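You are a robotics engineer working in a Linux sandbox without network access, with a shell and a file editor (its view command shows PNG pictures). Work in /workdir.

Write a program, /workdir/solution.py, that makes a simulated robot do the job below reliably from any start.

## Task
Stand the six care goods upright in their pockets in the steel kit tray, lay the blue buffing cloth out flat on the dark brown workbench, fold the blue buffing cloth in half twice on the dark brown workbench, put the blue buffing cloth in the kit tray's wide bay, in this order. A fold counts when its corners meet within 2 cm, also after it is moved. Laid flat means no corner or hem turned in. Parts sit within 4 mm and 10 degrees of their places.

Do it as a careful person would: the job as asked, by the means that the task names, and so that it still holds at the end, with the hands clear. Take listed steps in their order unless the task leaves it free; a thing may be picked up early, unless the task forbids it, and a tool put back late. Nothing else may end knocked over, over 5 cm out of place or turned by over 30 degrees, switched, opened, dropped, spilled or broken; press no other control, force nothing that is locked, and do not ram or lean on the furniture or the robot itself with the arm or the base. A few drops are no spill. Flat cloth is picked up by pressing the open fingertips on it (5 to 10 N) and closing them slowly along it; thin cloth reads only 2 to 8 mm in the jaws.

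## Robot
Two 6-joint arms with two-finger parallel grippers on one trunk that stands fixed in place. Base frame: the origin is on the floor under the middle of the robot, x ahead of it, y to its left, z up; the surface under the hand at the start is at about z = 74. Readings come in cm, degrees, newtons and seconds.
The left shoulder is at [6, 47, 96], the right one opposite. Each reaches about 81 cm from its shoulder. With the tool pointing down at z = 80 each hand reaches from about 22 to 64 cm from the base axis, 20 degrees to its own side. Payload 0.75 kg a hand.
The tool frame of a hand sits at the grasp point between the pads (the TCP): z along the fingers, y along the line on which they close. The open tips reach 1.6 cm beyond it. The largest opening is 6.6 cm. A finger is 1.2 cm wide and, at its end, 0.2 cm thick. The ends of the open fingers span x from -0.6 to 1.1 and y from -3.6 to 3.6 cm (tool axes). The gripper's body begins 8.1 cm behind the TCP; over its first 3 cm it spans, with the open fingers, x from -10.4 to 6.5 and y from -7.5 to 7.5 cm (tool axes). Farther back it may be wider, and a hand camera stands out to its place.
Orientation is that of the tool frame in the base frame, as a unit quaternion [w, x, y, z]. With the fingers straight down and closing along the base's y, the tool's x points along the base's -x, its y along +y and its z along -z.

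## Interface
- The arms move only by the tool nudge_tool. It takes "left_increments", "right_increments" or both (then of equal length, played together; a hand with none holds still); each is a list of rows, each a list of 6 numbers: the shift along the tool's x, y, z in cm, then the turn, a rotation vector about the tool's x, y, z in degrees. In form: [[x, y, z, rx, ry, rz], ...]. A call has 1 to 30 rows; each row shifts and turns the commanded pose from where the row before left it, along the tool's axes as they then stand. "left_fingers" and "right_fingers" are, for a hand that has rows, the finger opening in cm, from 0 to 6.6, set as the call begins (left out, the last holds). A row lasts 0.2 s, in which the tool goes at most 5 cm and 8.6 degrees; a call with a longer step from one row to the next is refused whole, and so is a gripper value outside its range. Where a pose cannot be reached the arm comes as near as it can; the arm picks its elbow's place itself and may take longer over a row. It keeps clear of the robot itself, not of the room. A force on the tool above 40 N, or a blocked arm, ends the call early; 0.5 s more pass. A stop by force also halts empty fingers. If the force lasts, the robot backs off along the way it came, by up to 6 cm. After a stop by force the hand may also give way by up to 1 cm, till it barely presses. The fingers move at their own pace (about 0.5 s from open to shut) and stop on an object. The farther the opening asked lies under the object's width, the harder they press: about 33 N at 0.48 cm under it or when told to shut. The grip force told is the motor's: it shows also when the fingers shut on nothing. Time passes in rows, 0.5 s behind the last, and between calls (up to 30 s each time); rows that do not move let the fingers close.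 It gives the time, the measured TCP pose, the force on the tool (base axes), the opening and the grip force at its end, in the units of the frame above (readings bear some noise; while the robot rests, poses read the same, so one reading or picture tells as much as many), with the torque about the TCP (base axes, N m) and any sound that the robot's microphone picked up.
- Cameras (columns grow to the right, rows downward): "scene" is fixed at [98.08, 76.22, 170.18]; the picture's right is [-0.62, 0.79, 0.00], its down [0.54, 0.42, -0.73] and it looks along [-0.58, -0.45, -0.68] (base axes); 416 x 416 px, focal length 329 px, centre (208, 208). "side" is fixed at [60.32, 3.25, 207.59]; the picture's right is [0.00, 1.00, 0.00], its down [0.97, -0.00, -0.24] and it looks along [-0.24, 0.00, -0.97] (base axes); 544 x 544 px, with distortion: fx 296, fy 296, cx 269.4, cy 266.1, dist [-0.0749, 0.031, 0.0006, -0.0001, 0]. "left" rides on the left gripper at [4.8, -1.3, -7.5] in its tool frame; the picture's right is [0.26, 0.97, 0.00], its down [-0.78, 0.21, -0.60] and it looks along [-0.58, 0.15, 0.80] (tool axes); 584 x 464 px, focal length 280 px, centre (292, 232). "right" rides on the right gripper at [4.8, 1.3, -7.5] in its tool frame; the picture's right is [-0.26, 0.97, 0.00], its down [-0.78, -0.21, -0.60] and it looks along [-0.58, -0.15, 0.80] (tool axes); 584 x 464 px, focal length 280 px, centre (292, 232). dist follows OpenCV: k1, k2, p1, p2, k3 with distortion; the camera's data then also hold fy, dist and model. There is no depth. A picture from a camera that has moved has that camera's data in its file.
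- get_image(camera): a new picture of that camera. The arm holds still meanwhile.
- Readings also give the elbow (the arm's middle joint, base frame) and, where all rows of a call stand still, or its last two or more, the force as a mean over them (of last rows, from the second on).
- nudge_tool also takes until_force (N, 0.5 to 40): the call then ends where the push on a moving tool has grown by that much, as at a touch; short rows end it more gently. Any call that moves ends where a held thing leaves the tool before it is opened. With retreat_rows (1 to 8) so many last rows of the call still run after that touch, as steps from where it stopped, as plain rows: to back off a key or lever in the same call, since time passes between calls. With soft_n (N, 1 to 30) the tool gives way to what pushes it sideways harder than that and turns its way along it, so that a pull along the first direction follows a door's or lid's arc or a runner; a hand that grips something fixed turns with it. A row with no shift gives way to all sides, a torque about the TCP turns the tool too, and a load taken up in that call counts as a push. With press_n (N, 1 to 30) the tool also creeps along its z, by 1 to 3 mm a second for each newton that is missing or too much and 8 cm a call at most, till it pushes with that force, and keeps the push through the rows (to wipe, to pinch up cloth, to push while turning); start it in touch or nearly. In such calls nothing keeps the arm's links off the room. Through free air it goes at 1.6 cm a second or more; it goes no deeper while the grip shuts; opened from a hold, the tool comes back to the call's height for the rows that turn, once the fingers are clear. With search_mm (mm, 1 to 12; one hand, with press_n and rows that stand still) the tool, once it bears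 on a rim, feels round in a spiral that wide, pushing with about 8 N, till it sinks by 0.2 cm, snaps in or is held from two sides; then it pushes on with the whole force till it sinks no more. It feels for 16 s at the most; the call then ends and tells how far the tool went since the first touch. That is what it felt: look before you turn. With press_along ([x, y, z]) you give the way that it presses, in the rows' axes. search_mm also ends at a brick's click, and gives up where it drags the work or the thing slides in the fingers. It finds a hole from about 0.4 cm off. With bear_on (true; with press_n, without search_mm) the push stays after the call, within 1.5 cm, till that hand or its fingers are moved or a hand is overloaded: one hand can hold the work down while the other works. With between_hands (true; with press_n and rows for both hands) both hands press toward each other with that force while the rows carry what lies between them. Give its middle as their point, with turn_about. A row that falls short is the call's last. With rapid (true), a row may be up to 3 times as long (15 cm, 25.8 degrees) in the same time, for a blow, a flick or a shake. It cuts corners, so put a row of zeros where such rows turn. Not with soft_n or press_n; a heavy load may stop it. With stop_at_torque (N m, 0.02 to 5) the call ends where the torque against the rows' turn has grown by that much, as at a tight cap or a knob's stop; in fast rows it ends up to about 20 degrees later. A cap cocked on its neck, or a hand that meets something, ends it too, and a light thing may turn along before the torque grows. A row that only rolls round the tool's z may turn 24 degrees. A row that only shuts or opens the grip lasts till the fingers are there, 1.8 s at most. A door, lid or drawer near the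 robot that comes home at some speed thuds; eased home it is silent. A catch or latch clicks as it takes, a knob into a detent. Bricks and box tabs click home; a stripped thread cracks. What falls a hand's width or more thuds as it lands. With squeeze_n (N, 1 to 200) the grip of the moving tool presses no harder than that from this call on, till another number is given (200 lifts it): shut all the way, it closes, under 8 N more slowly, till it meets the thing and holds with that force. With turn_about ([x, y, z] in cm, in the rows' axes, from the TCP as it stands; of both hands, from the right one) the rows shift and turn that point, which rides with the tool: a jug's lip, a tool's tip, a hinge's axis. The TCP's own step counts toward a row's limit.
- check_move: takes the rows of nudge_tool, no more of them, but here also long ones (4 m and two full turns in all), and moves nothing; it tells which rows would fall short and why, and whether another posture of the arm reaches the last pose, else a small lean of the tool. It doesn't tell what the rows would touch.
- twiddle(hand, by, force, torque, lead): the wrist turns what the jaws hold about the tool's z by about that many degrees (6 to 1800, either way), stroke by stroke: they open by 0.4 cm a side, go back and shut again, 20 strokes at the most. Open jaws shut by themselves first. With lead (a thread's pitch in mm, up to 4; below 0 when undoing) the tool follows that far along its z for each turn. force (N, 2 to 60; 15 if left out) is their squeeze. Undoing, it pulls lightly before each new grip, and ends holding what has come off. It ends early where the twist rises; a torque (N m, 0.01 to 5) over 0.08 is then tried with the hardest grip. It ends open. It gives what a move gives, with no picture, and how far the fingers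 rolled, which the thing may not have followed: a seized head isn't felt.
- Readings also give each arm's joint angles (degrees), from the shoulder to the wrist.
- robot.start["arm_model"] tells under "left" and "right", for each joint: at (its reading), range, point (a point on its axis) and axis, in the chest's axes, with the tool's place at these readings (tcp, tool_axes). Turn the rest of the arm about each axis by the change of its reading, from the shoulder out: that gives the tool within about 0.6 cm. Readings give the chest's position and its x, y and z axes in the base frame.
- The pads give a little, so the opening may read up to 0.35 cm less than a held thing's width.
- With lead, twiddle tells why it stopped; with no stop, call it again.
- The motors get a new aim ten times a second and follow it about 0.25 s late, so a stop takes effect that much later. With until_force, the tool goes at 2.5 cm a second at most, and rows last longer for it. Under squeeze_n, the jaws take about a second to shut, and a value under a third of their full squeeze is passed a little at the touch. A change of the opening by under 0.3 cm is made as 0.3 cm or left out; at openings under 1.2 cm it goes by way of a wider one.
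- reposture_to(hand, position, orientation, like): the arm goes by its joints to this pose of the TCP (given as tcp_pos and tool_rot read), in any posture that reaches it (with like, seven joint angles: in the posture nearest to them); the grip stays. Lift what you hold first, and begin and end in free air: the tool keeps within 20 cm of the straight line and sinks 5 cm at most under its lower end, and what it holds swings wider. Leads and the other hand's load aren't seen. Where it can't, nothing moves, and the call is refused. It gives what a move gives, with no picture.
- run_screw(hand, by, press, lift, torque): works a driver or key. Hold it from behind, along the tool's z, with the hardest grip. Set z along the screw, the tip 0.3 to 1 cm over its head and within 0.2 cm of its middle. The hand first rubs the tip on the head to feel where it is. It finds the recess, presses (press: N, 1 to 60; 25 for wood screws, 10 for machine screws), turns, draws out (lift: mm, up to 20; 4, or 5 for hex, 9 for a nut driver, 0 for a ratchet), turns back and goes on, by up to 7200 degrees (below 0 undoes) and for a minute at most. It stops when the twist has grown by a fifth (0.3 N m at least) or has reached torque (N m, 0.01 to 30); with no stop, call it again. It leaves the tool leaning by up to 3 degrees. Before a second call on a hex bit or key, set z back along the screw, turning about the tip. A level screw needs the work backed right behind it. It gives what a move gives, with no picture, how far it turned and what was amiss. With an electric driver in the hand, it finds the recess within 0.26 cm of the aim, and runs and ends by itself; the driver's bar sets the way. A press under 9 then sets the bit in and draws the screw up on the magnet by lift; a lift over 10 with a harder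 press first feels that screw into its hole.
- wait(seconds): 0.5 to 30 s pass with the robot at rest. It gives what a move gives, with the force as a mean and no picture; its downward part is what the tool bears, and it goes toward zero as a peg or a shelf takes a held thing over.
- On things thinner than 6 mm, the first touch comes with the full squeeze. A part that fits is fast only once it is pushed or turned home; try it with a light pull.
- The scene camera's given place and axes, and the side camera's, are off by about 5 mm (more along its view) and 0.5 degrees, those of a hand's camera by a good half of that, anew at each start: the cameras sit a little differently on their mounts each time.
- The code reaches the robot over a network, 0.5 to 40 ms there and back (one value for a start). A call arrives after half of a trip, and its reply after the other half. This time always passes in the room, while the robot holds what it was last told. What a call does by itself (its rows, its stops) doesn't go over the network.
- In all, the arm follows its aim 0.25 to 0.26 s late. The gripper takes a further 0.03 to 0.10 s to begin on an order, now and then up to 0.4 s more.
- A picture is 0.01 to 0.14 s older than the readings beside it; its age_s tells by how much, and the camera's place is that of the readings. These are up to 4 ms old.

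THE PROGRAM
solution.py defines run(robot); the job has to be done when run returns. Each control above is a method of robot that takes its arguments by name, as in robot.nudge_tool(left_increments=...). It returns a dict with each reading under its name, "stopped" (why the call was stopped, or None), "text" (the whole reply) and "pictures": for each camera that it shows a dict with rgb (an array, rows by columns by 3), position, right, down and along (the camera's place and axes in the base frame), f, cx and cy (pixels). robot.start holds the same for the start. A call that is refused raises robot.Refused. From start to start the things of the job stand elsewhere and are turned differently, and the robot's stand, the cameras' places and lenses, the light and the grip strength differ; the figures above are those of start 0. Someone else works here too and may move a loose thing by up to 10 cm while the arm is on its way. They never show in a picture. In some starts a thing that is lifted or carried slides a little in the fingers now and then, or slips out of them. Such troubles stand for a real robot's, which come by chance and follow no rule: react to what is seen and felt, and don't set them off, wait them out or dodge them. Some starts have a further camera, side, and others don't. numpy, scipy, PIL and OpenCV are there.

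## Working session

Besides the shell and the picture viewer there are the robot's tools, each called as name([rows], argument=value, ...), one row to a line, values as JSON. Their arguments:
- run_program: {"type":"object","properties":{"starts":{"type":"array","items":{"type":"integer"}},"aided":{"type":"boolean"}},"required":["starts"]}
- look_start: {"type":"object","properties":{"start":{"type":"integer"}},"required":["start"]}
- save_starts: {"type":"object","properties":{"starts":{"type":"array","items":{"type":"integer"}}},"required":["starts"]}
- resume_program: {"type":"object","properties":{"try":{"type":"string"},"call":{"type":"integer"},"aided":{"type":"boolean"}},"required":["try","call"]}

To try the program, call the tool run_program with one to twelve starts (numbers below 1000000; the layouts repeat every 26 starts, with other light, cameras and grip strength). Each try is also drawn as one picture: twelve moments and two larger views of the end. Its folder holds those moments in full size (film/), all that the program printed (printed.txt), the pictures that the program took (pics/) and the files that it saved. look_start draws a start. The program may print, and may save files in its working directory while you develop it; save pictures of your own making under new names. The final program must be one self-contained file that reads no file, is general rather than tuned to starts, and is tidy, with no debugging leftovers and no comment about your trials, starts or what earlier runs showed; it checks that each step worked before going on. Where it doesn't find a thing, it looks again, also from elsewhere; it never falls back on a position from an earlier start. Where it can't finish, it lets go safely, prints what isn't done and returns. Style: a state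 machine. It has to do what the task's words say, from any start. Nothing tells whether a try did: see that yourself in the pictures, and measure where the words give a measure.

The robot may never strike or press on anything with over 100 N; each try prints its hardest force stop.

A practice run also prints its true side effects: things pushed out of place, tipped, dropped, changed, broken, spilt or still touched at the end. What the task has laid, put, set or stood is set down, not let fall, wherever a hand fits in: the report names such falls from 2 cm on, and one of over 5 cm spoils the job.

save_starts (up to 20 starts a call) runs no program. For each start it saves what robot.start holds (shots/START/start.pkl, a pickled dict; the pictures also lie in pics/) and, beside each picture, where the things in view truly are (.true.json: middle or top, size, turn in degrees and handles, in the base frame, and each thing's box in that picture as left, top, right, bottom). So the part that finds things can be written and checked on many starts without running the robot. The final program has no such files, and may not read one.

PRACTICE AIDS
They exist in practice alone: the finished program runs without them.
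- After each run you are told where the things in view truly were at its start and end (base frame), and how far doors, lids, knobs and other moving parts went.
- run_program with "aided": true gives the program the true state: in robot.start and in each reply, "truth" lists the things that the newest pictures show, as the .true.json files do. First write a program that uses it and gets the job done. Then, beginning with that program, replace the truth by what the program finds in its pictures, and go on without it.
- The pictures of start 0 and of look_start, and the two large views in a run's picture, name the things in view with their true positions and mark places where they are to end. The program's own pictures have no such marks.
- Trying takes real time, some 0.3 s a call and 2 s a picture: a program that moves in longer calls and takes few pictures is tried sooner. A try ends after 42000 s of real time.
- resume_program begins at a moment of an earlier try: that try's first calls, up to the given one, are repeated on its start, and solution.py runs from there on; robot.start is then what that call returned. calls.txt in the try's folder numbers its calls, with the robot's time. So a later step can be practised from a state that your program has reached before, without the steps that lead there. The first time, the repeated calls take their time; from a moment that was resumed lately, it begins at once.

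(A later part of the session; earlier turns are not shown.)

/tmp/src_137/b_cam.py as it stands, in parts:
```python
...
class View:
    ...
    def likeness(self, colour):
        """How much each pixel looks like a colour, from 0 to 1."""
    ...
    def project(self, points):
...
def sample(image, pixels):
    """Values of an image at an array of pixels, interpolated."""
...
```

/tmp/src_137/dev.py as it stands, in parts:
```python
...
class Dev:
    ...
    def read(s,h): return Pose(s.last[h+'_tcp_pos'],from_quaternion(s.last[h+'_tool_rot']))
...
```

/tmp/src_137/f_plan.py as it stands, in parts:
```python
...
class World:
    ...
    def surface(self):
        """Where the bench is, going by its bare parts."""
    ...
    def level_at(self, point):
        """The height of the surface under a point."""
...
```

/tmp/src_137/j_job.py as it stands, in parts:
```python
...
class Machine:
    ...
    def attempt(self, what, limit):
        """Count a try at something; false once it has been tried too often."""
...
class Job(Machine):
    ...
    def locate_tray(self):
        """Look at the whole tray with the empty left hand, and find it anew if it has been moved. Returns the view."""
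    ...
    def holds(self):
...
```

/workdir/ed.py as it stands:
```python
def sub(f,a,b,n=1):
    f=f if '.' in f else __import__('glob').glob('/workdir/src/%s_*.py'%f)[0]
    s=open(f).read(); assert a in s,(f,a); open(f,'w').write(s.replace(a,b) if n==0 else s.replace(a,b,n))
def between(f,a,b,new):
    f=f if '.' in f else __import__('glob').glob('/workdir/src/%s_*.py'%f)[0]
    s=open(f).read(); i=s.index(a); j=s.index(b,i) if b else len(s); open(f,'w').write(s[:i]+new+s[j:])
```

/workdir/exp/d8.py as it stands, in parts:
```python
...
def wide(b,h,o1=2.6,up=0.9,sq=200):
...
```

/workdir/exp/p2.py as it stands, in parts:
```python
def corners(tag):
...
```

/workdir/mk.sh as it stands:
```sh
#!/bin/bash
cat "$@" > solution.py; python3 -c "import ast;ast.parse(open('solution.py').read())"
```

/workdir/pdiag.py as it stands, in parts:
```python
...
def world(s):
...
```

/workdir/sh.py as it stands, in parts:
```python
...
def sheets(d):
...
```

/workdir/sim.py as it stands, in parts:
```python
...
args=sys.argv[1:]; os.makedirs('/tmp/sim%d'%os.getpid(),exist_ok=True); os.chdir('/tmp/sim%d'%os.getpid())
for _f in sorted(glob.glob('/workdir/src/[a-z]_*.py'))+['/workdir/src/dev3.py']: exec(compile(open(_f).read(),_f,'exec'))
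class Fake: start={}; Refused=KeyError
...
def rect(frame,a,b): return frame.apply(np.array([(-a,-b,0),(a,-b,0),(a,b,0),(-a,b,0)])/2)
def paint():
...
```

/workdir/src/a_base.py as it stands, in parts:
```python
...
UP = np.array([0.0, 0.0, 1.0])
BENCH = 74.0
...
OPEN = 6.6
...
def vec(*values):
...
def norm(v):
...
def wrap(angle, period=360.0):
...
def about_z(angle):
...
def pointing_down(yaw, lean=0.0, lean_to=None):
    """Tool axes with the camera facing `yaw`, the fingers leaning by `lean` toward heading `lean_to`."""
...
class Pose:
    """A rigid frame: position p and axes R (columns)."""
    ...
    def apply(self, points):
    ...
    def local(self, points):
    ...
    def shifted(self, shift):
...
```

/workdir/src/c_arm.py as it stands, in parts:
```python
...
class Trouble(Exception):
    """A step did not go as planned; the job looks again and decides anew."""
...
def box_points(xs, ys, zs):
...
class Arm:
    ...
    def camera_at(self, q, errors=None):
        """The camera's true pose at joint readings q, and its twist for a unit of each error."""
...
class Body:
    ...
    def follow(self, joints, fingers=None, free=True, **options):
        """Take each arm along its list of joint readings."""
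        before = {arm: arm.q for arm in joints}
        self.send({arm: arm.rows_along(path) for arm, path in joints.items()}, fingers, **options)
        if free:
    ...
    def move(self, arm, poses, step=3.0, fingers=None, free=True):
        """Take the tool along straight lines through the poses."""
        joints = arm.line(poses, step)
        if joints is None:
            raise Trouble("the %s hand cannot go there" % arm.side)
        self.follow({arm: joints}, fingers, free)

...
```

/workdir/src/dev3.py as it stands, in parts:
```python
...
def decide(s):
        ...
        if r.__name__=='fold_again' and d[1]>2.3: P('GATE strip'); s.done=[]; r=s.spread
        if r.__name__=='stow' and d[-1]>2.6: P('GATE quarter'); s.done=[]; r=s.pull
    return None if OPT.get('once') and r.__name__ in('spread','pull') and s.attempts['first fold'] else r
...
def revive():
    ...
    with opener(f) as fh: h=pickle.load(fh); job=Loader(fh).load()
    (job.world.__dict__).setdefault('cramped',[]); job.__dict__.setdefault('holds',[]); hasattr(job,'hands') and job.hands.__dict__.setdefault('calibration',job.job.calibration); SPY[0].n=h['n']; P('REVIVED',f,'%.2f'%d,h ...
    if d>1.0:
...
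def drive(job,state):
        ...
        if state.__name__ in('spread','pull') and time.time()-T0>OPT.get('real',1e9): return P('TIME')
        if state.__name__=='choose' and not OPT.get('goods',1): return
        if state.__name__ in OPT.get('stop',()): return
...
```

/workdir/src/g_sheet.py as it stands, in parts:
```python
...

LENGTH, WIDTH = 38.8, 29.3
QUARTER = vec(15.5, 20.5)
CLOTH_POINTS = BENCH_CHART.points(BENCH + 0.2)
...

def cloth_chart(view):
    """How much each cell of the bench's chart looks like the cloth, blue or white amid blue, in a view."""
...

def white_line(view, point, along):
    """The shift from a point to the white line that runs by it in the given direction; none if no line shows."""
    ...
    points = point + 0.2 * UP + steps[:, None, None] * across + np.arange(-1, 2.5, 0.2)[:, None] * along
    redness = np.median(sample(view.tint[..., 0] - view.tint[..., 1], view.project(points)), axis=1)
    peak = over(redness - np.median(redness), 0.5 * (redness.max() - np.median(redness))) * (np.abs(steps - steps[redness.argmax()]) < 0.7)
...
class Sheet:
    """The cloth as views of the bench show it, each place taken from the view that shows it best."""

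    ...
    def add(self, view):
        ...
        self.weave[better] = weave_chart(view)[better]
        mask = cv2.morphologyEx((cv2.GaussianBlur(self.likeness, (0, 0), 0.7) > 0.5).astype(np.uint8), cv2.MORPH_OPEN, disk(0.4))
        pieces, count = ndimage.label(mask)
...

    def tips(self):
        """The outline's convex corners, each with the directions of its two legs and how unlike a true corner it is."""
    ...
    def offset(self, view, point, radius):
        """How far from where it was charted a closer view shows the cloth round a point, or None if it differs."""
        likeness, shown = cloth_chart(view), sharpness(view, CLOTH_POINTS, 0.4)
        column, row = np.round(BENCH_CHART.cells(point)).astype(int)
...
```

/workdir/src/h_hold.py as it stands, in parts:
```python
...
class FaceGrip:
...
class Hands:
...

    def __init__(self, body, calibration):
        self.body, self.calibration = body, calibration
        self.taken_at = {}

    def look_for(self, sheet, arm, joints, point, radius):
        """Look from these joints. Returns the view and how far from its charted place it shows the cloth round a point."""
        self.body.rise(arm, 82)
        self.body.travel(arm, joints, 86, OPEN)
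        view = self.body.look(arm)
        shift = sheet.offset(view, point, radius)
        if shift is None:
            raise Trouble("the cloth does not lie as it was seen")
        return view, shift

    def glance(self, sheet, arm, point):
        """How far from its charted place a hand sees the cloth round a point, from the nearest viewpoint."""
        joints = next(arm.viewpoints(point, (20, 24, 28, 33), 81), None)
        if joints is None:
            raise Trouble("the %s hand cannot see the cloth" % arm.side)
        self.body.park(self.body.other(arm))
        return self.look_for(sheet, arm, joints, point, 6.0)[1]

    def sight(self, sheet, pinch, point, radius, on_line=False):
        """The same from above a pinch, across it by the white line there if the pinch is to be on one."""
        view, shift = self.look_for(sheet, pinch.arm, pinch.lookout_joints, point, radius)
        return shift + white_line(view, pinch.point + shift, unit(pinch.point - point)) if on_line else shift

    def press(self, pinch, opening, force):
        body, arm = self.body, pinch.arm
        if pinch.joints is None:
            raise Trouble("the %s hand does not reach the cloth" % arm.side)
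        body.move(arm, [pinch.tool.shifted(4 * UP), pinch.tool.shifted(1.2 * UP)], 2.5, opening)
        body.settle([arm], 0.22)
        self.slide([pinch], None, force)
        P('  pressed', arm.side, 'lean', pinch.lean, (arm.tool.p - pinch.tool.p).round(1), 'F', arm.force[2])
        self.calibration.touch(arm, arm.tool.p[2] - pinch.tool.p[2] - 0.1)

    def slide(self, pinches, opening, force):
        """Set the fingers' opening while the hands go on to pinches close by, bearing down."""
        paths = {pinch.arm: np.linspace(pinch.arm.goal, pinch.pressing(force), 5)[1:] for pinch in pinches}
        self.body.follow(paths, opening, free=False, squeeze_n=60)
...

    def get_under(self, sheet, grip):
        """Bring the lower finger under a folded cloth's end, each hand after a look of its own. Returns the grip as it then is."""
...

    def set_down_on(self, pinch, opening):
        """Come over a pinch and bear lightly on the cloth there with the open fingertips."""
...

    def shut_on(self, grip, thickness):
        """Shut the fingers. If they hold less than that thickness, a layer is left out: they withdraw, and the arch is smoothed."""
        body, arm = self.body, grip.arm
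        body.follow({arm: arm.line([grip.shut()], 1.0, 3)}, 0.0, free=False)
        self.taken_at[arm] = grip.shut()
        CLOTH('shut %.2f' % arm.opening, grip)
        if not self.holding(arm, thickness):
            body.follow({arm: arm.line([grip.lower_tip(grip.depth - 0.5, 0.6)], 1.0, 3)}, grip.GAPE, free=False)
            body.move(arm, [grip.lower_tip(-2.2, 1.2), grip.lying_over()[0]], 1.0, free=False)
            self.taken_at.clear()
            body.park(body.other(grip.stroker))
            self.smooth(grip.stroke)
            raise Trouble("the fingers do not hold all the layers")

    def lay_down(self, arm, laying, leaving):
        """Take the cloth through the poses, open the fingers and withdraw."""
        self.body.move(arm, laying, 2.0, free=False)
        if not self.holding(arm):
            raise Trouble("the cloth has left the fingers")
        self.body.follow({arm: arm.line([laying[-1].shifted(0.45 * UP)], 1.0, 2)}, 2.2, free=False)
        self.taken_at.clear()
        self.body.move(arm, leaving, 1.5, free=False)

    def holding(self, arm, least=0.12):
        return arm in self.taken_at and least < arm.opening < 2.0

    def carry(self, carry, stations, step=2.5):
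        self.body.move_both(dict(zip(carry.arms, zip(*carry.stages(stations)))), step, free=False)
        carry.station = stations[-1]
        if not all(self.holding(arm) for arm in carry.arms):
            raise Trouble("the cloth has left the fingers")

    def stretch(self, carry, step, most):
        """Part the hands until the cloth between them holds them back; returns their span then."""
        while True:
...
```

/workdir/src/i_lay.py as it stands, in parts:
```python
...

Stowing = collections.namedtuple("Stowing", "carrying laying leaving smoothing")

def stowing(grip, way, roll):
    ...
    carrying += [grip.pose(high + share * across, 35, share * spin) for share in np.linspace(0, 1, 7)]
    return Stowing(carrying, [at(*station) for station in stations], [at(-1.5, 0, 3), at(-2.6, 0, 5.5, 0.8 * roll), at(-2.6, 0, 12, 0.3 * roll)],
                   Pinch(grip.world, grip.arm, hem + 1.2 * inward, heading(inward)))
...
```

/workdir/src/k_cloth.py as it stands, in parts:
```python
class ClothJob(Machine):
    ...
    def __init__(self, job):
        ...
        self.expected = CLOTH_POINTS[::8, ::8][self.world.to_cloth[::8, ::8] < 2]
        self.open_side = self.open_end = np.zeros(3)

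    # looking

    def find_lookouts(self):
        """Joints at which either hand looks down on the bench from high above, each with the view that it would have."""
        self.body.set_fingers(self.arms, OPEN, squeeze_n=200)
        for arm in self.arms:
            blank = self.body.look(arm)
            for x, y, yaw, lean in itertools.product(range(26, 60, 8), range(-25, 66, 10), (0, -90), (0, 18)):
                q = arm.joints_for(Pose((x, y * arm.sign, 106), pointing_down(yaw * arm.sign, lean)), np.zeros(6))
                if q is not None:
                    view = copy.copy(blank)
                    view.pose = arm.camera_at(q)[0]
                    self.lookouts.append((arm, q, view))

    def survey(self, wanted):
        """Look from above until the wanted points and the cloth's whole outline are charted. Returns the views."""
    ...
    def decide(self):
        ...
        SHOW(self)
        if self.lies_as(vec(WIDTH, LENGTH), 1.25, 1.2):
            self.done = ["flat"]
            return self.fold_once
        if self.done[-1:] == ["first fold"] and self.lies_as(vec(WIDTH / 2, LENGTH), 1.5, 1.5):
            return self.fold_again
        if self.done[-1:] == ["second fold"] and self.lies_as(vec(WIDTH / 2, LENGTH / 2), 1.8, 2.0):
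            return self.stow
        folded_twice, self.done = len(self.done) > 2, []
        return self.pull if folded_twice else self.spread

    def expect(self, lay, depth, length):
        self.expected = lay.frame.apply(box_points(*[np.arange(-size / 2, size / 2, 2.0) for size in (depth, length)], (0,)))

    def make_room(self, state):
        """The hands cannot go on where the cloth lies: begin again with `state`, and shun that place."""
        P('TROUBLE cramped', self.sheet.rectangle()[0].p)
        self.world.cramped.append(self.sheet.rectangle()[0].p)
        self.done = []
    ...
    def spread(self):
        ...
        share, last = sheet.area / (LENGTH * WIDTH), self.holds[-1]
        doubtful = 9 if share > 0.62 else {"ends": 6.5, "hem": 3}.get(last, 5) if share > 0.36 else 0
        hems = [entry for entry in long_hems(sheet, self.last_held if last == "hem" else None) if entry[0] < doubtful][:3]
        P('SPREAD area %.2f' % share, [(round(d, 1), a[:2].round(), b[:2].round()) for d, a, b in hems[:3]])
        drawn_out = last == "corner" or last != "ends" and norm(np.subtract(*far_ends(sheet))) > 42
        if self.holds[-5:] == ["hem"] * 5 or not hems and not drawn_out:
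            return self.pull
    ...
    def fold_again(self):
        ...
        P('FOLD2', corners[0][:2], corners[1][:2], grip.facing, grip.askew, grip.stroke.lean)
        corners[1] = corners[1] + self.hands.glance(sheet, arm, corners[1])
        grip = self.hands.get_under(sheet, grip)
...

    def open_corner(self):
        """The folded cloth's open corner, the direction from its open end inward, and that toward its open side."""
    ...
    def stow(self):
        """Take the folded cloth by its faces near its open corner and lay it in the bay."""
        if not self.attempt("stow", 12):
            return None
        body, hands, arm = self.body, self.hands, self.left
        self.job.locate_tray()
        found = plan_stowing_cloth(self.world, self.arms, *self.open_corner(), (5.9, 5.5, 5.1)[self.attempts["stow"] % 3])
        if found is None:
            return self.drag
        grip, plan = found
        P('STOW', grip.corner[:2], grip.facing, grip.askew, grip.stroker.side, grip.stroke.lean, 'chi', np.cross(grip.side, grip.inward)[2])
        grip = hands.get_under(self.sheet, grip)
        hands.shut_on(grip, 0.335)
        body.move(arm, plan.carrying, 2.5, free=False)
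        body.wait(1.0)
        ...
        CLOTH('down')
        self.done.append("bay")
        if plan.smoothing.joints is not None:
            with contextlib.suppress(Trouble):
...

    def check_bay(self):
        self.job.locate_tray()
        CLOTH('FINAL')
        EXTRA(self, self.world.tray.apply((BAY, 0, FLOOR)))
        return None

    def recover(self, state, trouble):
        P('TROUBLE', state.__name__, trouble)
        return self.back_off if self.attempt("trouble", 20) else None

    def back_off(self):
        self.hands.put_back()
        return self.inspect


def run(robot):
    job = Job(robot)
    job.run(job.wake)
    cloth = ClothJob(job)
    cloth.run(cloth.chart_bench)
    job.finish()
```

```bash
cd /workdir && cat > /tmp/e1.py <<'E'
from ed import *
sub('g','''LENGTH, WIDTH = 38.8, 29.3
''','''LENGTH, WIDTH, CELL = 38.8, 29.3, 4.85
''')
between('g','def cloth_chart(view):','def white_line(','''def cloth_chart(view, points):
    """How much each cell of the bench's chart looks like the cloth, blue or white amid blue, in a view."""
    tint = view.tint - view.bench_tint.astype(np.float32)
    blueness = tint[..., 1] - tint[..., 0]
    blue_or_white = np.clip(np.minimum((blueness + 0.3 * tint[..., 2] - 0.42) / 0.3, (blueness - 0.12) / 0.1) + 0.5, 0, 1)
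    pixels = view.project(points)
    blue = cv2.morphologyEx((sample(view.likeness("blue"), pixels) > 0.5).astype(np.uint8), cv2.MORPH_OPEN, disk(0.2))
    return sample(blue_or_white, pixels) * cv2.dilate(blue, disk(1.4))


def paleness(view, points):
    """How far from blue a view shows the points."""
    return sample(view.tint[..., 0] - view.tint[..., 1], view.project(points))


def weave_chart(pale):
    """For each cell, a complex number whose angle is four times the heading of the cloth's white lines there."""
    pale = cv2.GaussianBlur(pale, (0, 0), 1.2)
    slope = np.gradient(pale, axis=1) + 1j * np.gradient(pale, axis=0)
    return ndimage.uniform_filter(slope ** 4 / (np.abs(slope) ** 2 + 1e-9), 7)


''')
sub('g','np.median(sample(view.tint[..., 0] - view.tint[..., 1], view.project(points)), axis=1)','np.median(paleness(view, points), axis=1)')
between('g','''    """The cloth as views of the bench show it''','        mask = cv2.morphologyEx((cv2.GaussianBlur(self.likeness','''    """The cloth as views show it at some height above the bench, each place taken from the view that shows it best."""

    def __init__(self, world, views=(), height=0.2):
        self.bench, self.height = world.surface(), height
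        self.likeness, self.pale, self.sharpness = np.zeros((3, *BENCH_CHART.shape), np.float32)
        self.mask, self.weave = np.zeros(BENCH_CHART.shape, np.uint8), np.zeros(BENCH_CHART.shape, complex)
        self.area, self.outline, self.depth = 0.0, None, None
        for view in views:
            self.add(view)

    def add(self, view):
        points = BENCH_CHART.points(BENCH + self.height)
        pale, shown = paleness(view, points), sharpness(view, points)
        better = shown > self.sharpness
        for chart, seen in ((self.likeness, cloth_chart(view, points)), (self.pale, pale), (self.weave, weave_chart(pale)), (self.sharpness, shown)):
            chart[better] = seen[better]
''')
sub('g','likeness, shown = cloth_chart(view), sharpness(view, CLOTH_POINTS, 0.4)','likeness, shown = cloth_chart(view, CLOTH_POINTS), sharpness(view, CLOTH_POINTS, 0.4)')
sub('g','''    def tips(self):''','''    def cut(self, start, way, across):
        """Along a band from `start`, 1.2 to 3.8 cm to one side: the steps from where it meets the cloth on, and its paleness at each."""
        steps = np.arange(-4, 14, 0.1)
        cells = BENCH_CHART.cells(start + steps[:, None, None] * way + np.arange(1.2, 3.9, 0.2)[:, None] * across)
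        cloth, pale = (np.median(sample(chart, cells), axis=1) for chart in (self.likeness, self.pale))
        edge = np.cumsum(0.5 - cloth[steps < 6]).argmax() + 1
        return steps[edge:], pale[edge:]

    def creased_on_line(self, corner, way, across):
        """Whether a crease lies on a white line near a corner, so that no line shows just inside it."""
        pale = self.cut(corner, way, across)[1][:32]
        P('  crease', ''.join('%d' % np.clip((x - pale.min()) * 12, 0, 9) for x in pale))
        return (pale - np.minimum.accumulate(pale)).max() < 0.15

    def layer_corners(self, corner, inward, side):
        """Near a folded cloth's open corner: where its outline has that corner, and where, by the white lines, its top layer has."""
        ways, edges, lines = np.array([inward, -side]), np.zeros(2), np.zeros(2)
        for i in (0, 1, 0):
            steps, pale = self.cut(corner + edges[1 - i] * ways[1 - i], ways[i], ways[1 - i])
            edges[i], window = steps[0] + 0.2, np.abs(steps - steps[0] - CELL) < CELL / 2
            wave = over(pale[window], np.median(pale[window])) @ np.exp(2j * np.pi * (steps[window] - edges[i]) / CELL)
            lines[i] = edges[i] + wrap(np.angle(wave) / (2 * np.pi) * CELL - 1.4, CELL) + 1.4
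        P('  layers', edges, lines)
        return [corner + edges @ ways, corner + lines @ ways]

    def tips(self):''')

sub('c','''        before = {arm: arm.q for arm in joints}
''','''        if any(path is None for path in joints.values()):
            raise Trouble("the hand cannot go there")
        before = {arm: arm.q for arm in joints}
''')
sub('c','''        joints = arm.line(poses, step)
        if joints is None:
            raise Trouble("the %s hand cannot go there" % arm.side)
        self.follow({arm: joints}, fingers, free)''','''        self.follow({arm: arm.line(poses, step)}, fingers, free)''')

between('h','    def __init__(self, body, calibration):','    def sight(','''    def __init__(self, body, calibration):
        self.body, self.calibration = body, calibration
        self.taken_at, self.blanks = {}, {}

    def outlook(self, arm, joints):
        """The view that the open hand would have at these joints."""
        if arm not in self.blanks:
            self.body.set_fingers([arm], OPEN, squeeze_n=200)
            self.blanks[arm] = self.body.look(arm)
        view = copy.copy(self.blanks[arm])
        view.pose = arm.camera_at(joints)[0]
        return view

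    def overlook(self, arm, points, clear=82.0):
        """Joints from which a hand sees all the points as well as it can."""
        aims = points.mean(0) + box_points((-4, 0, 4), (-4, 0, 4), (0,))[::2]
        options = [q for aim in aims for q in arm.viewpoints(aim, (22, 27, 33, 40), clear)]
        if not options:
            raise Trouble("the %s hand cannot see the cloth" % arm.side)
        return max(options, key=lambda q: np.log(sharpness(self.outlook(arm, q), points) + 1e-4).sum())

    def look_from(self, arm, joints):
        self.body.rise(arm, 82)
        self.body.travel(arm, joints, 86, OPEN)
        return self.body.look(arm)

    def look_for(self, sheet, arm, joints, point, radius):
        """Look from these joints. Returns the view and how far from its charted place it shows the cloth round a point."""
        view = self.look_from(arm, joints)
        shift = sheet.offset(view, point, radius)
        if shift is None:
            raise Trouble("the cloth does not lie as it was seen")
        return view, shift

    def glance(self, sheet, arm, corner, inward, side):
        """The same from above a folded cloth's corner."""
        steps = np.arange(-2.5, 9, 1.4)
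        self.body.park(self.body.other(arm))
        joints = self.overlook(arm, corner + box_points(steps, steps, (0,))[:, :2] @ np.array([inward, -side]))
        return self.look_for(sheet, arm, joints, corner, 6.0)

''')
sub('h','''    def press(self, pinch, opening, force):
''','''    def press(self, pinch, opening, force):
        """Set the fingertips down on the cloth; on the bench, that also tells how high they truly are."""
''')
sub('h','''        self.calibration.touch(arm, arm.tool.p[2] - pinch.tool.p[2] - 0.1)''','''        if pinch.world.level_at(pinch.point) == BENCH:
            self.calibration.touch(arm, arm.tool.p[2] - pinch.tool.p[2] - 0.1)''')
between('h','    def get_under(','    def set_down_on(','''    def shut_on(self, grip, thickness):
        """Lie over, slide in and shut the fingers. If they hold less than that thickness, a layer is left out, and they open again."""
        body, arm = self.body, grip.arm
        body.move(arm, grip.lying_over(), 2.5, grip.GAPE)
        self.slide_under(grip)
        body.follow({arm: arm.line([grip.shut()], 1.0, 3)}, 0.0, free=False)
        CLOTH('shut %.2f' % arm.opening, grip)
        if not thickness < arm.opening < 2.0:
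            body.follow({arm: arm.line([grip.lower_tip(grip.depth - 0.5, 0.6)], 1.0, 3)}, grip.GAPE, free=False)
            raise Trouble("the fingers do not hold all the layers")
        self.taken_at[arm] = grip.shut()

    def take_by_faces(self, sheet, grip, thickness):
        """Take a folded cloth's end, each hand after a look of its own, or else leave it smooth. Returns the grip as it then is."""
        body, arm, stroker = self.body, grip.arm, grip.stroker
        own = None if stroker is arm else self.glance(sheet, arm, grip.corner, grip.inward, grip.side)[1]
        body.park(body.other(stroker))
        stroked = grip.shifted(self.sight(sheet, grip.stroke, grip.corner, 6.0))
        self.arch(stroked)
        grip = stroked if own is None else grip.shifted(own)
        try:
            if own is not None:
                body.park(stroker)
                body.travel(arm, arm.joints_for(grip.lying_over()[0].shifted(5 * UP), np.zeros(6)), 86)
            self.shut_on(grip, thickness)
        except Trouble:
            if arm.tool.p[2] < BENCH + 6:
                body.move(arm, [grip.lower_tip(-2.2, 1.4), grip.lying_over()[0]], 1.0, grip.GAPE, free=False)
            body.park(body.other(stroker))
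            self.smooth(stroked.stroke)
            raise
        return grip

''')
between('h','''    def shut_on(self, grip, thickness):
        """Shut the fingers. If''','    def lay_down(','')

between('k','        self.body.set_fingers(self.arms, OPEN, squeeze_n=200)\n        for arm','    def survey(','''        for arm in self.arms:
            for x, y, yaw, lean in itertools.product(range(26, 60, 8), range(-25, 66, 10), (0, -90), (0, 18)):
                q = arm.joints_for(Pose((x, y * arm.sign, 106), pointing_down(yaw * arm.sign, lean)), np.zeros(6))
                if q is not None:
                    self.lookouts.append((arm, q, self.hands.outlook(arm, q)))

''')
between('k','''        if self.lies_as(vec(WIDTH, LENGTH), 1.25''','    def expect(','''        if self.lies_as(vec(WIDTH, LENGTH), 1.25, 1.2):
            self.done, self.holds = ["flat"], [None]
            return self.fold_once
        if self.done[-1:] == ["first fold"] and self.lies_as(vec(WIDTH / 2, LENGTH), 1.5, 1.5) and self.creased_evenly():
            return self.fold_again
        if self.done[-1:] == ["second fold"] and self.lies_as(vec(WIDTH / 2, LENGTH / 2), 1.8, 2.0):
            return self.stow
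        self.done = []
        return self.pull if self.open_end.any() else self.spread

    def creased_evenly(self):
        """Whether the strip's crease lies on the cloth's middle line at both ends, so that its layers are equally wide."""
        frame = self.sheet.rectangle()[0]
        far = np.sign(frame.R[:, 0] @ self.open_side)
        return all([self.sheet.creased_on_line(self.sheet.corner(-far, left)[0], far * frame.R[:, 0], -left * frame.R[:, 1]) for left in (-1, 1)])

''')
sub('k','''        doubtful = 9 if share > 0.62 else {"ends": 6.5, "hem": 3}.get(last, 5) if share > 0.36 else 0
''','''        doubtful = 6.5 if share > 0.62 else {"ends": 6.5, "hem": 3}.get(last, 5) if share > 0.36 else 0
        doubtful *= self.holds[-6:] != ["hem"] * 6
''')
sub('k','''if self.holds[-5:] == ["hem"] * 5 or not hems and not drawn_out:''','''if not hems and not drawn_out:''')
between('k','        corners[1] = corners[1] + self.hands.glance(','    def open_corner(','''        target = corners[1], -grip.inward, side
        view, shift = self.hands.glance(sheet, arm, *target)
        LOG[-1]['tag'] = 'before'
        layers = Sheet(self.world, [view], 0.35).layer_corners(*target)
        grip = self.hands.take_by_faces(sheet, grip, 0.12)
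        self.done, self.open_end = [], grip.inward
        self.hands.lay_down(arm, *folding_over(grip, corners[1] + shift))
        self.expected = self.expected[(self.expected - frame.p) @ grip.inward > -2]
        layers += Sheet(self.world, [self.hands.look_from(arm, view.q)], 0.6).layer_corners(*target)
        LOG[-1]['tag'] = 'after'
        P('FOLD2 gap %.1f' % spatial.distance.pdist(layers).max(), 'over %.1f' % ((layers[3] - layers[1]) @ grip.inward))
        CLOTH('free', grip)
        if spatial.distance.pdist(layers).max() < V.get('gap2', 9):
            self.done = ["flat", "first fold", "second fold"]
        return self.inspect

''')
sub('k','''        if not self.attempt("stow", 12):
            return None
''','''        if not self.attempt("stow", 24):
            return None
''')
sub('k','''        if found is None:
            return self.drag
''','''        if found is None or self.attempts["stow"] % 4 == 0 and self.missed:
            self.missed = False
            return self.drag
''')
sub('k','''        grip = hands.get_under(self.sheet, grip)
        hands.shut_on(grip, 0.335)
''','''        self.missed = True
        grip = hands.take_by_faces(self.sheet, grip, 0.335)
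        self.missed, self.done = False, []
''')
sub('k','''        self.done.append("bay")
''','''        self.open_side, self.open_end = (about_z(plan.spin) @ way for way in (self.open_side, self.open_end))
''')
sub('k','''        self.open_side = self.open_end = np.zeros(3)

    # looking''','''        self.open_side = self.open_end = np.zeros(3)
        self.missed = False

    # looking''')
between('k','    def check_bay(','    def recover(','''    def check_bay(self):
        """The job is done if the cloth lies within the bay with its corners together."""
        self.job.locate_tray()
        tray = self.world.tray
        points = tray.apply(box_points(BAY + np.linspace(-10, 10, 7), np.linspace(-12, 12, 7), (FLOOR,)))
        self.expected = points
        self.sheet = Sheet(self.world, [self.hands.look_from(self.left, self.hands.overlook(self.left, points, 87))], 1.2)
        LOG[-1]['tag'] = 'bay'
        CLOTH('FINAL')
        if self.sheet.outline is None:
            return self.inspect
        beyond = np.abs(tray.local(self.sheet.outline)[:, :2] - (BAY, 0)) - (BAY - STRIP_EDGE, TRAY_HALF[1])
        layers = self.sheet.layer_corners(*self.open_corner())
        P('BAY beyond', beyond.max(0), 'gap %.1f' % norm(np.subtract(*layers)))
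        EXTRA(self, self.open_corner()[0] + UP)
        if beyond.max() < 0.8 and self.lies_as(vec(WIDTH / 2, LENGTH / 2), 2.0, 2.0) and norm(np.subtract(*layers)) < 1.8 and not OPT.get('again'):
            self.done = ["flat", "first fold", "second fold", "bay"]
            return None
        return self.inspect

''')
sub('i','"carrying laying leaving smoothing"','"spin carrying laying leaving smoothing"')
sub('i','return Stowing(carrying, [at','return Stowing(spin, carrying, [at')
sub('dev3.py' and 'src/dev3.py',"hasattr(job,'hands') and job.hands.__dict__.setdefault('calibration',job.job.calibration);","hasattr(job,'hands') and (job.hands.__dict__.setdefault('calibration',job.job.calibration), job.hands.__dict__.setdefault('blanks',{}), job.__dict__.setdefault('missed',False), job.sheet and job.sheet.__dict__.setdefault('height',0.2));")
E
python3 /tmp/e1.py && sed -n '/^def wrap/,/^$/p' src/a_base.py && grep -n "glance\|get_under\|shut_on" src/*.py | cut -c1-140; sed -n '/def pull/,/return self.inspect/p' src/k_cloth.py | head -12; sed -n 14,17p src/d_tray.py
```

```text
def wrap(angle, period=360.0):
    return (angle + period / 2) % period - period / 2

src/h_hold.py:251:    def glance(self, sheet, arm, corner, inward, side):
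src/h_hold.py:330:    def shut_on(self, grip, thickness):
src/h_hold.py:345:        own = None if stroker is arm else self.glance(sheet, arm, grip.corner, grip.inward, grip.side)[1]
src/h_hold.py:354:            self.shut_on(grip, thickness)
src/k_cloth.py:208:        view, shift = self.hands.glance(sheet, arm, *target)
    def pull(self):
        """Take the cloth by a corner and draw it out long on the open bench."""
        if not self.attempt("pull", 10):
            return None
        sheet, hands = self.sheet, self.hands
        middle = sheet.outline.mean(0)
        places = sorted(sheet.true_corners(), key=lambda place: (middle - place) @ (self.open_side + self.open_end))
        self.open_side = self.open_end = np.zeros(3)
        plan = plan_pulling(self.world, self.arms, sheet, places + far_ends(sheet) + [middle])
        if plan is None:
            raise Trouble("neither hand reaches the cloth")
        P('PULL', plan.ends, plan.carry.arms[0].side, plan.lay.frame.p[:2], round(heading(plan.lay.frame.R[:, 0])), plan.lay.way, 'spin %.0f cost %.1f' % (plan.lay.station(plan.carry, 0, 0, 0)[3], plan.lay.cost))
def level_frame(x, y, yaw):
    return Pose([x, y, 0.0], about_z(yaw))
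```

```bash
cd /workdir && python3 - <<'E'
from ed import *
sub('src/dev3.py',"d[-1]>2.6","d[-1]>3.2")
sub('src/dev3.py',"if state.__name__=='choose' and not OPT.get('goods',1): return","if state.__name__=='choose' and (not OPT.get('goods',1) or OPT.get('goods')=='auto' and job.world.tray.p[1]>39): return")
E
echo "goods=0,gate=1,again=1,real=2500" > opts.txt; ./mk.sh src/[a-k]_*.py src/dev3.py; cat > t6.py <<'E'
exec(open('sh.py').read())
def P(*a): print(*a)
for s in sheets('170_start19'):
    if s.n in(254,437,472,512):
        f,size=s.rectangle(); print(s.n,size)
        if size[1]>30:
            for left in(-1,1): print(s.creased_on_line(s.corner(-1,left)[0],f.R[:,0],-left*f.R[:,1]))
        print(np.array(s.layer_corners(s.corner(1,1)[0],-f.R[:,1],f.R[:,0]))[:,:2].tolist())
E
python3 t6.py; cat sim.py | head -30
```

```text
254 [15.34 40.18]
  crease 32100113466776655443211000000000
False
  crease 54321100001110000000000000000000
True
  layers [0.1 0.2] [-0.14  0.33]
[[42.44626837539736, -3.5180243381984595], [42.297985821777125, -3.293141367480037]]
437 [15.22 40.14]
  crease 54211000000000000000000000000000
True
  crease 54321000000000000000000000000000
True
  layers [0.2 0.3] [-0.13  0.25]
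[[42.52246859665103, -3.2470895791372314], [42.54742504314377, -2.917487493347919]]
472 [15.16 21.01]
  layers [0.2 0.2] [ 0.83 -0.  ]
[[42.49325753592024, -1.513104205342641], [42.74777784127897, -2.125414879962944]]
512 [15.33 21.28]
  layers [0.3 0.2] [0.13 0.15]
[[41.776797158711226, -1.336501640063255], [41.813172215474, -1.1645374355699265]]
# offline run of the cloth states: exact arms, drawn pictures, scripted cloth
import sys,os,json,glob,traceback,types
args=sys.argv[1:]; os.makedirs('/tmp/sim%d'%os.getpid(),exist_ok=True); os.chdir('/tmp/sim%d'%os.getpid())
for _f in sorted(glob.glob('/workdir/src/[a-z]_*.py'))+['/workdir/src/dev3.py']: exec(compile(open(_f).read(),_f,'exec'))
class Fake: start={}; Refused=KeyError
Spy(Fake()); KEEP.clear(); VERBOSE='-v' in args; LINES=[]
def P(*a):
    t=' '.join(map(str,a))
    if VERBOSE or t.startswith(('FOLD','STOW','DRAG',' plan','PULL','TROUBLE','  why','END')): print(t[:230])
SHOW=lambda j:None; EXTRA=lambda *a:None
def truth(n):
    th={}
    for f in glob.glob('/workdir/shots/%d/pics/*.true.json'%n):
        for t in json.load(open(f))['things']: th[t['name']]=t
    return th
TEX=Chart((0,-120),(110,90),0.2); S=types.SimpleNamespace()
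def rect(frame,a,b): return frame.apply(np.array([(-a,-b,0),(a,-b,0),(a,b,0),(-a,b,0)])/2)
def paint():
    im=np.full(TEX.shape+(3,),(150,150,135),np.uint8); T=Pose(S.table,np.eye(3))
    for poly,col in ((rect(T,72,158),(59,55,54)),(rect(T.shifted(vec(25,-9.2,0)),36,27.5),(170,100,60)),(rect(T.shifted(vec(-3,-38,0)),15,15),(150,135,50)),(rect(S.tray,26.8,24.6),(170,170,170)),(S.cloth,(55,85,130))):
        im[TEX.polygon(poly)>0]=col
    S.im=im
def picture(self,cam):
    a=self.left if cam=='left' else self.right; pose=a.camera_at(a.q)[0]; SPY[0].n+=1
    pic=dict(rgb=np.zeros((464,584,3),np.uint8),position=pose.p,right=pose.R[:,0],down=pose.R[:,1],along=pose.R[:,2],f=280,cx=292,cy=232)
    pts=vec(25,-20,BENCH+0.2)+np.array([(0,0,0),(1,0,0),(1,1,0),(0,1,0)])*5; K=np.array([[280,0,291.5],[0,280,231.5],[0,0,1]])
    H=K@pose.R.T@np.column_stack([vec(0.2,0,0),vec(0,0.2,0),vec(*TEX.low,BENCH+0.2)-pose.p])
    pic['rgb']=cv2.warpPerspective(S.im,H,(584,464)); return View(pic)
def send(self,rows,fingers=None,**o):
    SPY[0].n+=1; SPY[0].clock+=0.5+0.2*max(map(len,rows.values()))
```

```bash
cd /workdir && sed -n 30,80p sim.py; timeout 400 python3 -u sim.py 8 2>&1 | tail -15 | cut -c1-200
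```

```text
    SPY[0].n+=1; SPY[0].clock+=0.5+0.2*max(map(len,rows.values()))
    for a,r in rows.items():
        assert all(norm(x[:3])<=5 and norm(x[3:])<=8.6 for x in r),('row too long',max(norm(x[:3]) for x in r),max(norm(x[3:]) for x in r))
        a.q=a.goal.copy()
        if fingers is not None: a.opening=max(fingers,0.37)
    g=arms_apart({a:a.q for a in self.arms})
    if g<1: print('ARMS MEET %.1f'%g)
Body.send=send; Body.picture=picture; Body.wait=lambda s,t:None; Arm.learn_give=lambda s,m:None; Job.locate_tray=lambda s:(s.body.park(s.right),s.body.travel(s.left,next(s.left.viewpoints(s.world.tray.apply([0,0,FOAM]),(28,33,38),87))))
_expect=ClothJob.expect
def expect(s,lay,*a): S.lay=lay; _expect(s,lay,*a)
ClothJob.expect=expect
_let=Hands.let_go
def let_go(s,carry,o):
    _let(s,carry,o); l=S.lay; w=l.way
    if l.hang==26:
        S.cloth=rect(l.frame,WIDTH,LENGTH); S.hems+=1
        if S.hems==1:
            a,b=WIDTH/2,LENGTH/2; S.cloth=l.frame.apply(np.array([(-a,-b,0),(a-4,-b,0),(a,4-b,0),(a,b-4,0),(a-4,b,0),(-a,b,0)])*vec(w,1,1))
    elif l.hang==14.5: S.cloth=rect(l.frame,WIDTH/2,LENGTH)
    elif l.hang==22: S.cloth=l.frame.apply(np.array([(11.7,24.2,0),(-11.7,6.55,0),(-6.6,0,0),(-11.7,-6.55,0),(11.7,-24.2,0)])*vec(w,1,1))
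    else: S.cloth=l.frame.apply(np.array([(21,0,0),(5,11,0),(-23,0,0),(5,-11,0)])*vec(w,1,1))
    paint()
Hands.let_go=let_go
_att=ClothJob.attempt
ClothJob.attempt=lambda s,w,l:_att(s,w,min(l,5))
World.chart_rim=lambda s,v:setattr(s,'to_bin',s.to_bin+1.5)
Sheet.alignment=lambda s,a,b,p=4:0.8
Hands.stretch=lambda s,c,step,most:most-3
_fa=ClothJob.fold_again
def fold_again(s):
    r=_fa(s)
    if s.done[-1:]==['second fold']: S.cloth=rect(S.lay.frame@Pose((0,LENGTH/4,0),np.eye(3)),WIDTH/2,LENGTH/2); paint()
    return r
ClothJob.fold_again=fold_again
_dr=ClothJob.drag
def drag(s):
    e0=s.expected.mean(0); o=s.open_end.copy(); r=_dr(s)
    if r==s.inspect: S.cloth=s.expected.mean(0)+(S.cloth-e0)@about_z(heading(s.open_end)-heading(o)).T; paint()
    return r
ClothJob.drag=drag
TABLES={(55,-35.5):(4,6,7,10,11,13,14,16,17,22,25),(60,-30.5):(0,1,2,20),(60,-20.5):(9,),(60,-10.5):(3,8,12,15,18,19,21,23),(65,-10.5):(5,),(50,-40.5):(24,)}
for n in [int(a) for a in args if a!='-v']:
    S.hems=0; th=truth(n); t=th['steel kit tray']; S.tray=level_frame(*t['centre'][:2],t['yaw']); S.table=next(vec(*k,BENCH) for k,v in TABLES.items() if n in v)
    S.cloth=np.array(th['blue buffing cloth']['corners']); m=S.cloth.mean(0); S.cloth=m+(S.cloth-m)*1.1; paint()
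    with open('/workdir/runs/014_start1/ck_277.pkl','rb') as fh: pickle.load(fh); job=Loader(fh).load()
    w=job.world; w.cramped=[]; w.move_tray(S.tray); pts=BENCH_CHART.points(BENCH); col=sample(S.im,TEX.cells(pts))
    w.bare=col[...,0]==59; w.to_bin=distance_chart((col[...,0]==170)&(col[...,1]==100))-2.5; w.to_cloth=distance_chart(col[...,2]==130)
    print('== layout',n,'tray',S.tray.p[:2],round(t['yaw']),'table',S.table[:2]); SPY[0].n=SPY[0].clock=0; t0=time.time()
    c=ClothJob(job)
    try: c.run(c.chart_bench); print('END',c.done,dict(c.attempts),'calls',SPY[0].n,'sim %.0f'%SPY[0].clock,'cpu %.0f'%(time.time()-t0))
    except Exception: print(traceback.format_exc()[-900:])
    try: state=state()
               ~~~~~^^
  File "/workdir/src/k_cloth.py", line 164, in pull
    carry = self.take(plan.carry, plan.ends, 6.0)
  File "/workdir/src/k_cloth.py", line 112, in take
    pinches[pinch.arm] = self.hands.pinch(pinch.shifted(shift), (carry.middle if carry.behind is None else carry.behind) - pinch.point)
                         ~~~~~~~~~~~~~~~~^^^^^^^^^^^^^^^^^^^^^^^^^^^^^^^^^^^^^^^^^^^^^^^^^^^^^^^^^^^^^^^^^^^^^^^^^^^^^^^^^^^^^^^^^^^^^^
  File "/workdir/src/h_hold.py", line 286, in pinch
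    self.press(pinch, SPREAD, force)
    ~~~~~~~~~~^^^^^^^^^^^^^^^^^^^^^^
  File "/workdir/src/h_hold.py", line 273, in press
    self.calibration.touch(arm, arm.tool.p[2] - pinch.tool.p[2] - 0.1)
    ^^^^^^^^^^^^^^^^^^^^^^
AttributeError: 'NoneType' object has no attribute 'touch'
```

```bash
cd /workdir && python3 - <<'E'
from ed import *
between('sim.py','_fa=ClothJob.fold_again','_dr=ClothJob.drag','''_ld=Hands.lay_down
def lay_down(s,arm,*a):
    _ld(s,arm,*a)
    S.cloth=rect(S.lay.frame@Pose((0,LENGTH/4,0),np.eye(3)),WIDTH/2,LENGTH/2) if arm.side=='right' else rect(S.tray@Pose((BAY,0,BENCH),np.eye(3)),WIDTH/2,LENGTH/2); paint()
Hands.lay_down=lay_down
Sheet.layer_corners=lambda s,c,*a:[c,c]
Sheet.creased_on_line=lambda *a:True
LOG.append({}); OPT.clear(); Body.look=_look
''')
sub('sim.py',"w=job.world; w.cramped=[];","job.calibration=types.SimpleNamespace(touch=lambda *a:None); w=job.world; w.cramped=[];")
sub('sim.py',"'  why','END')","'  why','END','BAY')")
E
timeout 500 python3 -u sim.py 8 2>&1 | tail -15 | cut -c1-200
```

```text
== layout 8 tray [37.6 47.5] -89 table [ 60.  -10.5]
PULL [array([28.95, 27.35, 74.  ])] left [38.5  9.5] 90 1 spin -26 cost 0.7
 plan [38.6 30.2] [ 38.6 -13. ] [(array([38.6, 26.2]), 0, 0.0), (array([38.6, -8. ]), 0, 0.0)] lay [46.   3.5] -6 1 hang 22.0 cost 0.6
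 plan [60.14 26.  ] [33.8  -1.95] [(array([57.14, 22.5 ]), -43, 0.0), (array([37.8 , -0.95]), 114, 0.0)] lay [41.5  0.5] 0 -1 hang 26.0 cost 1.7
 plan [56.2 19.8] [ 56.2 -18.6] [(array([55.2, 16.3]), 0, 3.0), (array([ 55.2, -15.1]), 180, 7.0)] lay [41.5  0.5] 0 1 hang 26.0 cost 2.8
FOLD1 [(array([41.5, 18. ]), -90, 0.0), (array([ 41.5, -16.8]), 90, 0.0)] lay [ 35.5 -20.5] 6 -1 cost 10.5
  why {'room left plate': 1, 'room right rags': 13, 'joints right': 3, 'room right plate': 2, 'joints left': 1}
FOLD2 [ 44.87 -39.07] [40.83 -0.37] -90 -10 0.0
FOLD2 gap 0.0 over 0.0
  why {'room right rags': 2, 'joints right': 2}
STOW [40.82 -0.36] 90 0 left 1.0 chi -0.9999999999999999
  why {'joints left': 1}
BAY beyond [-2.23 -2.44] gap 0.0
END ['flat', 'first fold', 'second fold', 'bay'] {'spread': 4, 'pull': 1, 'first fold': 1, 'second fold': 1, 'stow': 1} calls 200 sim 393 cpu 12
```

run_program(starts=[34,45,47,29], aided=true)

```text
start 34: the program ran to its end; ended at 903 s after 482 calls; force stops 0; side effects: none; picture: runs/175_start34/film.png
truly, at the start (base frame, cm): steel kit tray middle [37.6, 47.5, 75.4], turned -89.0 degrees; polish bottle middle [54.3, 23.2, 78.4], turned 166.0 degrees; wax jar middle [55.6, 37.6, 76.0], turned 89.0 degrees; buffing bar middle [53.6, 65.0, 77.1], turned 12.0 degrees; buffing bar middle [55.9, 50.7, 77.1], turned -41.0 degrees; scouring block middle [70.3, 45.2, 76.3], turned 179.0 degrees; hand brush middle [70.1, 21.1, 76.5], turned -117.0 degrees; blue buffing cloth middle [37.8, 14.9, 76.3], its own corners [[40.1, 8.5, 74.2], [49.2, 8.1, 74.1], [39.8, 8.2, 77.2], [29.9, 25.4, 74.1]], 20% lying open; dark brown workbench top [60.0, -10.5, 74.0], turned -90.0 degrees; kit tray's wide bay top [37.7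, 44.0, 74.4], turned -89.0 degrees
truly, at the end (base frame, cm): steel kit tray middle [37.6, 47.5, 75.4], turned -89.0 degrees; polish bottle middle [54.3, 23.2, 78.4], turned 166.0 degrees; wax jar middle [55.6, 37.6, 76.0], turned 89.0 degrees; buffing bar middle [53.6, 65.0, 77.1], turned 12.0 degrees; buffing bar middle [55.9, 50.7, 77.1], turned -41.0 degrees; scouring block middle [70.3, 45.2, 76.3], turned 179.0 degrees; hand brush middle [70.1, 21.1, 76.5], turned -117.0 degrees; blue buffing cloth middle [36.3, -0.8, 74.4], its own corners [[23.0, -20.3, 74.5], [47.5, -19.6, 74.1], [51.1, 19.0, 74.1], [23.9, 14.2, 74.1]], 85% lying open; dark brown workbench top [60.0, -10.5, 74.0], turned -90.0 degrees; kit tray's wide bay top [37.7, 44.0, 74.4], turned -89.0 degrees

start 45: the program ran to its end; ended at 906 s after 497 calls; force stops 0; side effects: none; picture: runs/175_start45/film.png
truly, at the start (base frame, cm): steel kit tray middle [40.2, 51.8, 75.4], turned -93.0 degrees; polish bottle middle [73.3, 45.3, 78.4], turned -44.0 degrees; wax jar middle [72.1, 26.5, 76.0], turned -77.0 degrees; buffing bar middle [66.7, 35.7, 77.1], turned 160.0 degrees; buffing bar middle [64.7, 47.3, 77.1], turned -65.0 degrees; scouring block middle [51.5, 22.5, 76.3], turned 120.0 degrees; hand brush middle [60.3, 36.0, 76.5], turned 122.0 degrees; blue buffing cloth middle [42.1, 9.2, 76.1], its own corners [[46.5, 6.1, 74.1], [54.8, 12.2, 74.1], [49.7, 6.5, 76.9], [30.6, 6.1, 74.2]], 19% lying open; dark brown workbench top [60.0, -10.5, 74.0], turned -90.0 degrees; kit tray's wide bay top [40.0, 48.3, 74.4], turned -93.0 degrees
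truly, at the end (base frame, cm): steel kit tray middle [40.2, 51.8, 75.4], turned -93.0 degrees; polish bottle middle [73.3, 45.3, 78.4], turned -44.0 degrees; wax jar middle [72.1, 26.5, 76.0], turned -77.0 degrees; buffing bar middle [66.7, 35.7, 77.1], turned 160.0 degrees; buffing bar middle [64.7, 47.3, 77.1], turned -65.0 degrees; scouring block middle [51.5, 22.5, 76.3], turned 120.0 degrees; hand brush middle [60.3, 36.0, 76.5], turned 122.0 degrees; blue buffing cloth middle [36.4, -25.8, 74.3], its own corners [[45.5, -44.7, 74.8], [44.9, -44.7, 74.1], [40.3, -5.5, 74.1], [39.1, -7.6, 75.6]], 50% lying open; dark brown workbench top [60.0, -10.5, 74.0], turned -90.0 degrees; kit tray's wide bay top [40.0, 48.3, 74.4], turned -93.0 degrees
truly, parts that move: spray bottle trigger turns from 0 (shut) to 20 (open) degrees: -0 at the start, -0 to -0 on the way, -0 at the end

start 47: the program ran to its end; ended at 910 s after 512 calls; force stops 0; side effects: none; picture: runs/175_start47/film.png
truly, at the start (base frame, cm): steel kit tray middle [37.5, 46.2, 75.4], turned -92.0 degrees; polish bottle middle [61.9, 47.3, 78.4], turned 8.0 degrees; wax jar middle [65.0, 13.9, 76.0], turned 49.0 degrees; buffing bar middle [65.7, 57.1, 77.1], turned -88.0 degrees; buffing bar middle [61.3, 34.3, 77.1], turned -149.0 degrees; scouring block middle [72.9, 28.0, 76.3], turned -80.0 degrees; hand brush middle [68.6, 50.0, 76.5], turned 94.0 degrees; blue buffing cloth middle [40.8, 15.5, 76.4], its own corners [[42.1, 9.4, 74.2], [51.6, 9.8, 74.1], [44.1, 9.0, 76.1], [31.8, 23.6, 74.1]], 18% lying open; dark brown workbench top [60.0, -10.5, 74.0], turned -90.0 degrees; kit tray's wide bay top [37.4, 42.7, 74.4], turned -92.0 degrees
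truly, at the end (base frame, cm): steel kit tray middle [37.5, 46.2, 75.4], turned -92.0 degrees; polish bottle middle [61.9, 47.3, 78.4], turned 8.0 degrees; wax jar middle [65.0, 13.9, 76.0], turned 49.0 degrees; buffing bar middle [65.7, 57.1, 77.1], turned -88.0 degrees; buffing bar middle [61.3, 34.3, 77.1], turned -149.0 degrees; scouring block middle [72.9, 28.0, 76.3], turned -80.0 degrees; hand brush middle [68.6, 50.0, 76.5], turned 94.0 degrees; blue buffing cloth middle [50.8, 7.3, 74.3], its own corners [[55.1, -17.0, 74.1], [41.2, 0.8, 75.1], [53.6, 28.6, 74.9], [35.7, 13.2, 75.1]], 53% lying open; dark brown workbench top [60.0, -10.5, 74.0], turned -90.0 degrees; kit tray's wide bay top [37.4, 42.7, 74.4], turned -92.0 degrees
truly, parts that move: spray bottle trigger turns from 0 (shut) to 20 (open) degrees: -0 at the start, -0 to -0 on the way, -0 at the end

start 29: the program ran to its end; ended at 930 s after 487 calls; force stops 0; side effects: none; picture: runs/175_start29/film.png
truly, at the start (base frame, cm): steel kit tray middle [41.6, 50.3, 75.4], turned 177.0 degrees; polish bottle middle [72.2, 30.2, 78.4], turned -132.0 degrees; wax jar middle [66.9, 23.3, 76.0], turned -173.0 degrees; buffing bar middle [62.7, 61.3, 77.1], turned 64.0 degrees; buffing bar middle [54.7, 25.8, 77.1], turned 13.0 degrees; scouring block middle [67.2, 43.8, 76.3], turned -131.0 degrees; hand brush middle [61.5, 32.6, 76.5], turned -6.0 degrees; blue buffing cloth middle [41.3, 8.2, 76.2], its own corners [[43.1, 2.5, 74.2], [51.8, 2.3, 74.1], [44.2, 1.3, 76.5], [34.8, 19.5, 75.3]], 21% lying open; dark brown workbench top [60.0, -10.5, 74.0], turned -90.0 degrees; kit tray's wide bay top [38.1, 50.5, 74.4], turned 177.0 degrees; washer middle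 [70.8, -14.7, 76.0], turned -90.0 degrees; sleeve nut middle [72.8, -12.5, 76.3], turned 36.0 degrees
truly, at the end (base frame, cm): steel kit tray middle [41.6, 50.3, 75.4], turned 177.0 degrees; polish bottle middle [72.2, 30.2, 78.4], turned -132.0 degrees; wax jar middle [66.9, 23.3, 76.0], turned -173.0 degrees; buffing bar middle [62.7, 61.3, 77.1], turned 64.0 degrees; buffing bar middle [54.7, 25.8, 77.1], turned 13.0 degrees; scouring block middle [67.2, 43.8, 76.3], turned -131.0 degrees; hand brush middle [61.5, 32.6, 76.5], turned -6.0 degrees; blue buffing cloth middle [31.2, -12.4, 73.5], its own corners [[21.8, -14.3, 60.0], [22.8, -5.9, 72.6], [52.2, -17.8, 74.9], [25.9, -13.6, 74.5]], 32% lying open; dark brown workbench top [60.0, -10.5, 74.0], turned -90.0 degrees; kit tray's wide bay top [38.1, 50.5, 74.4], turned 177.0 degrees
```

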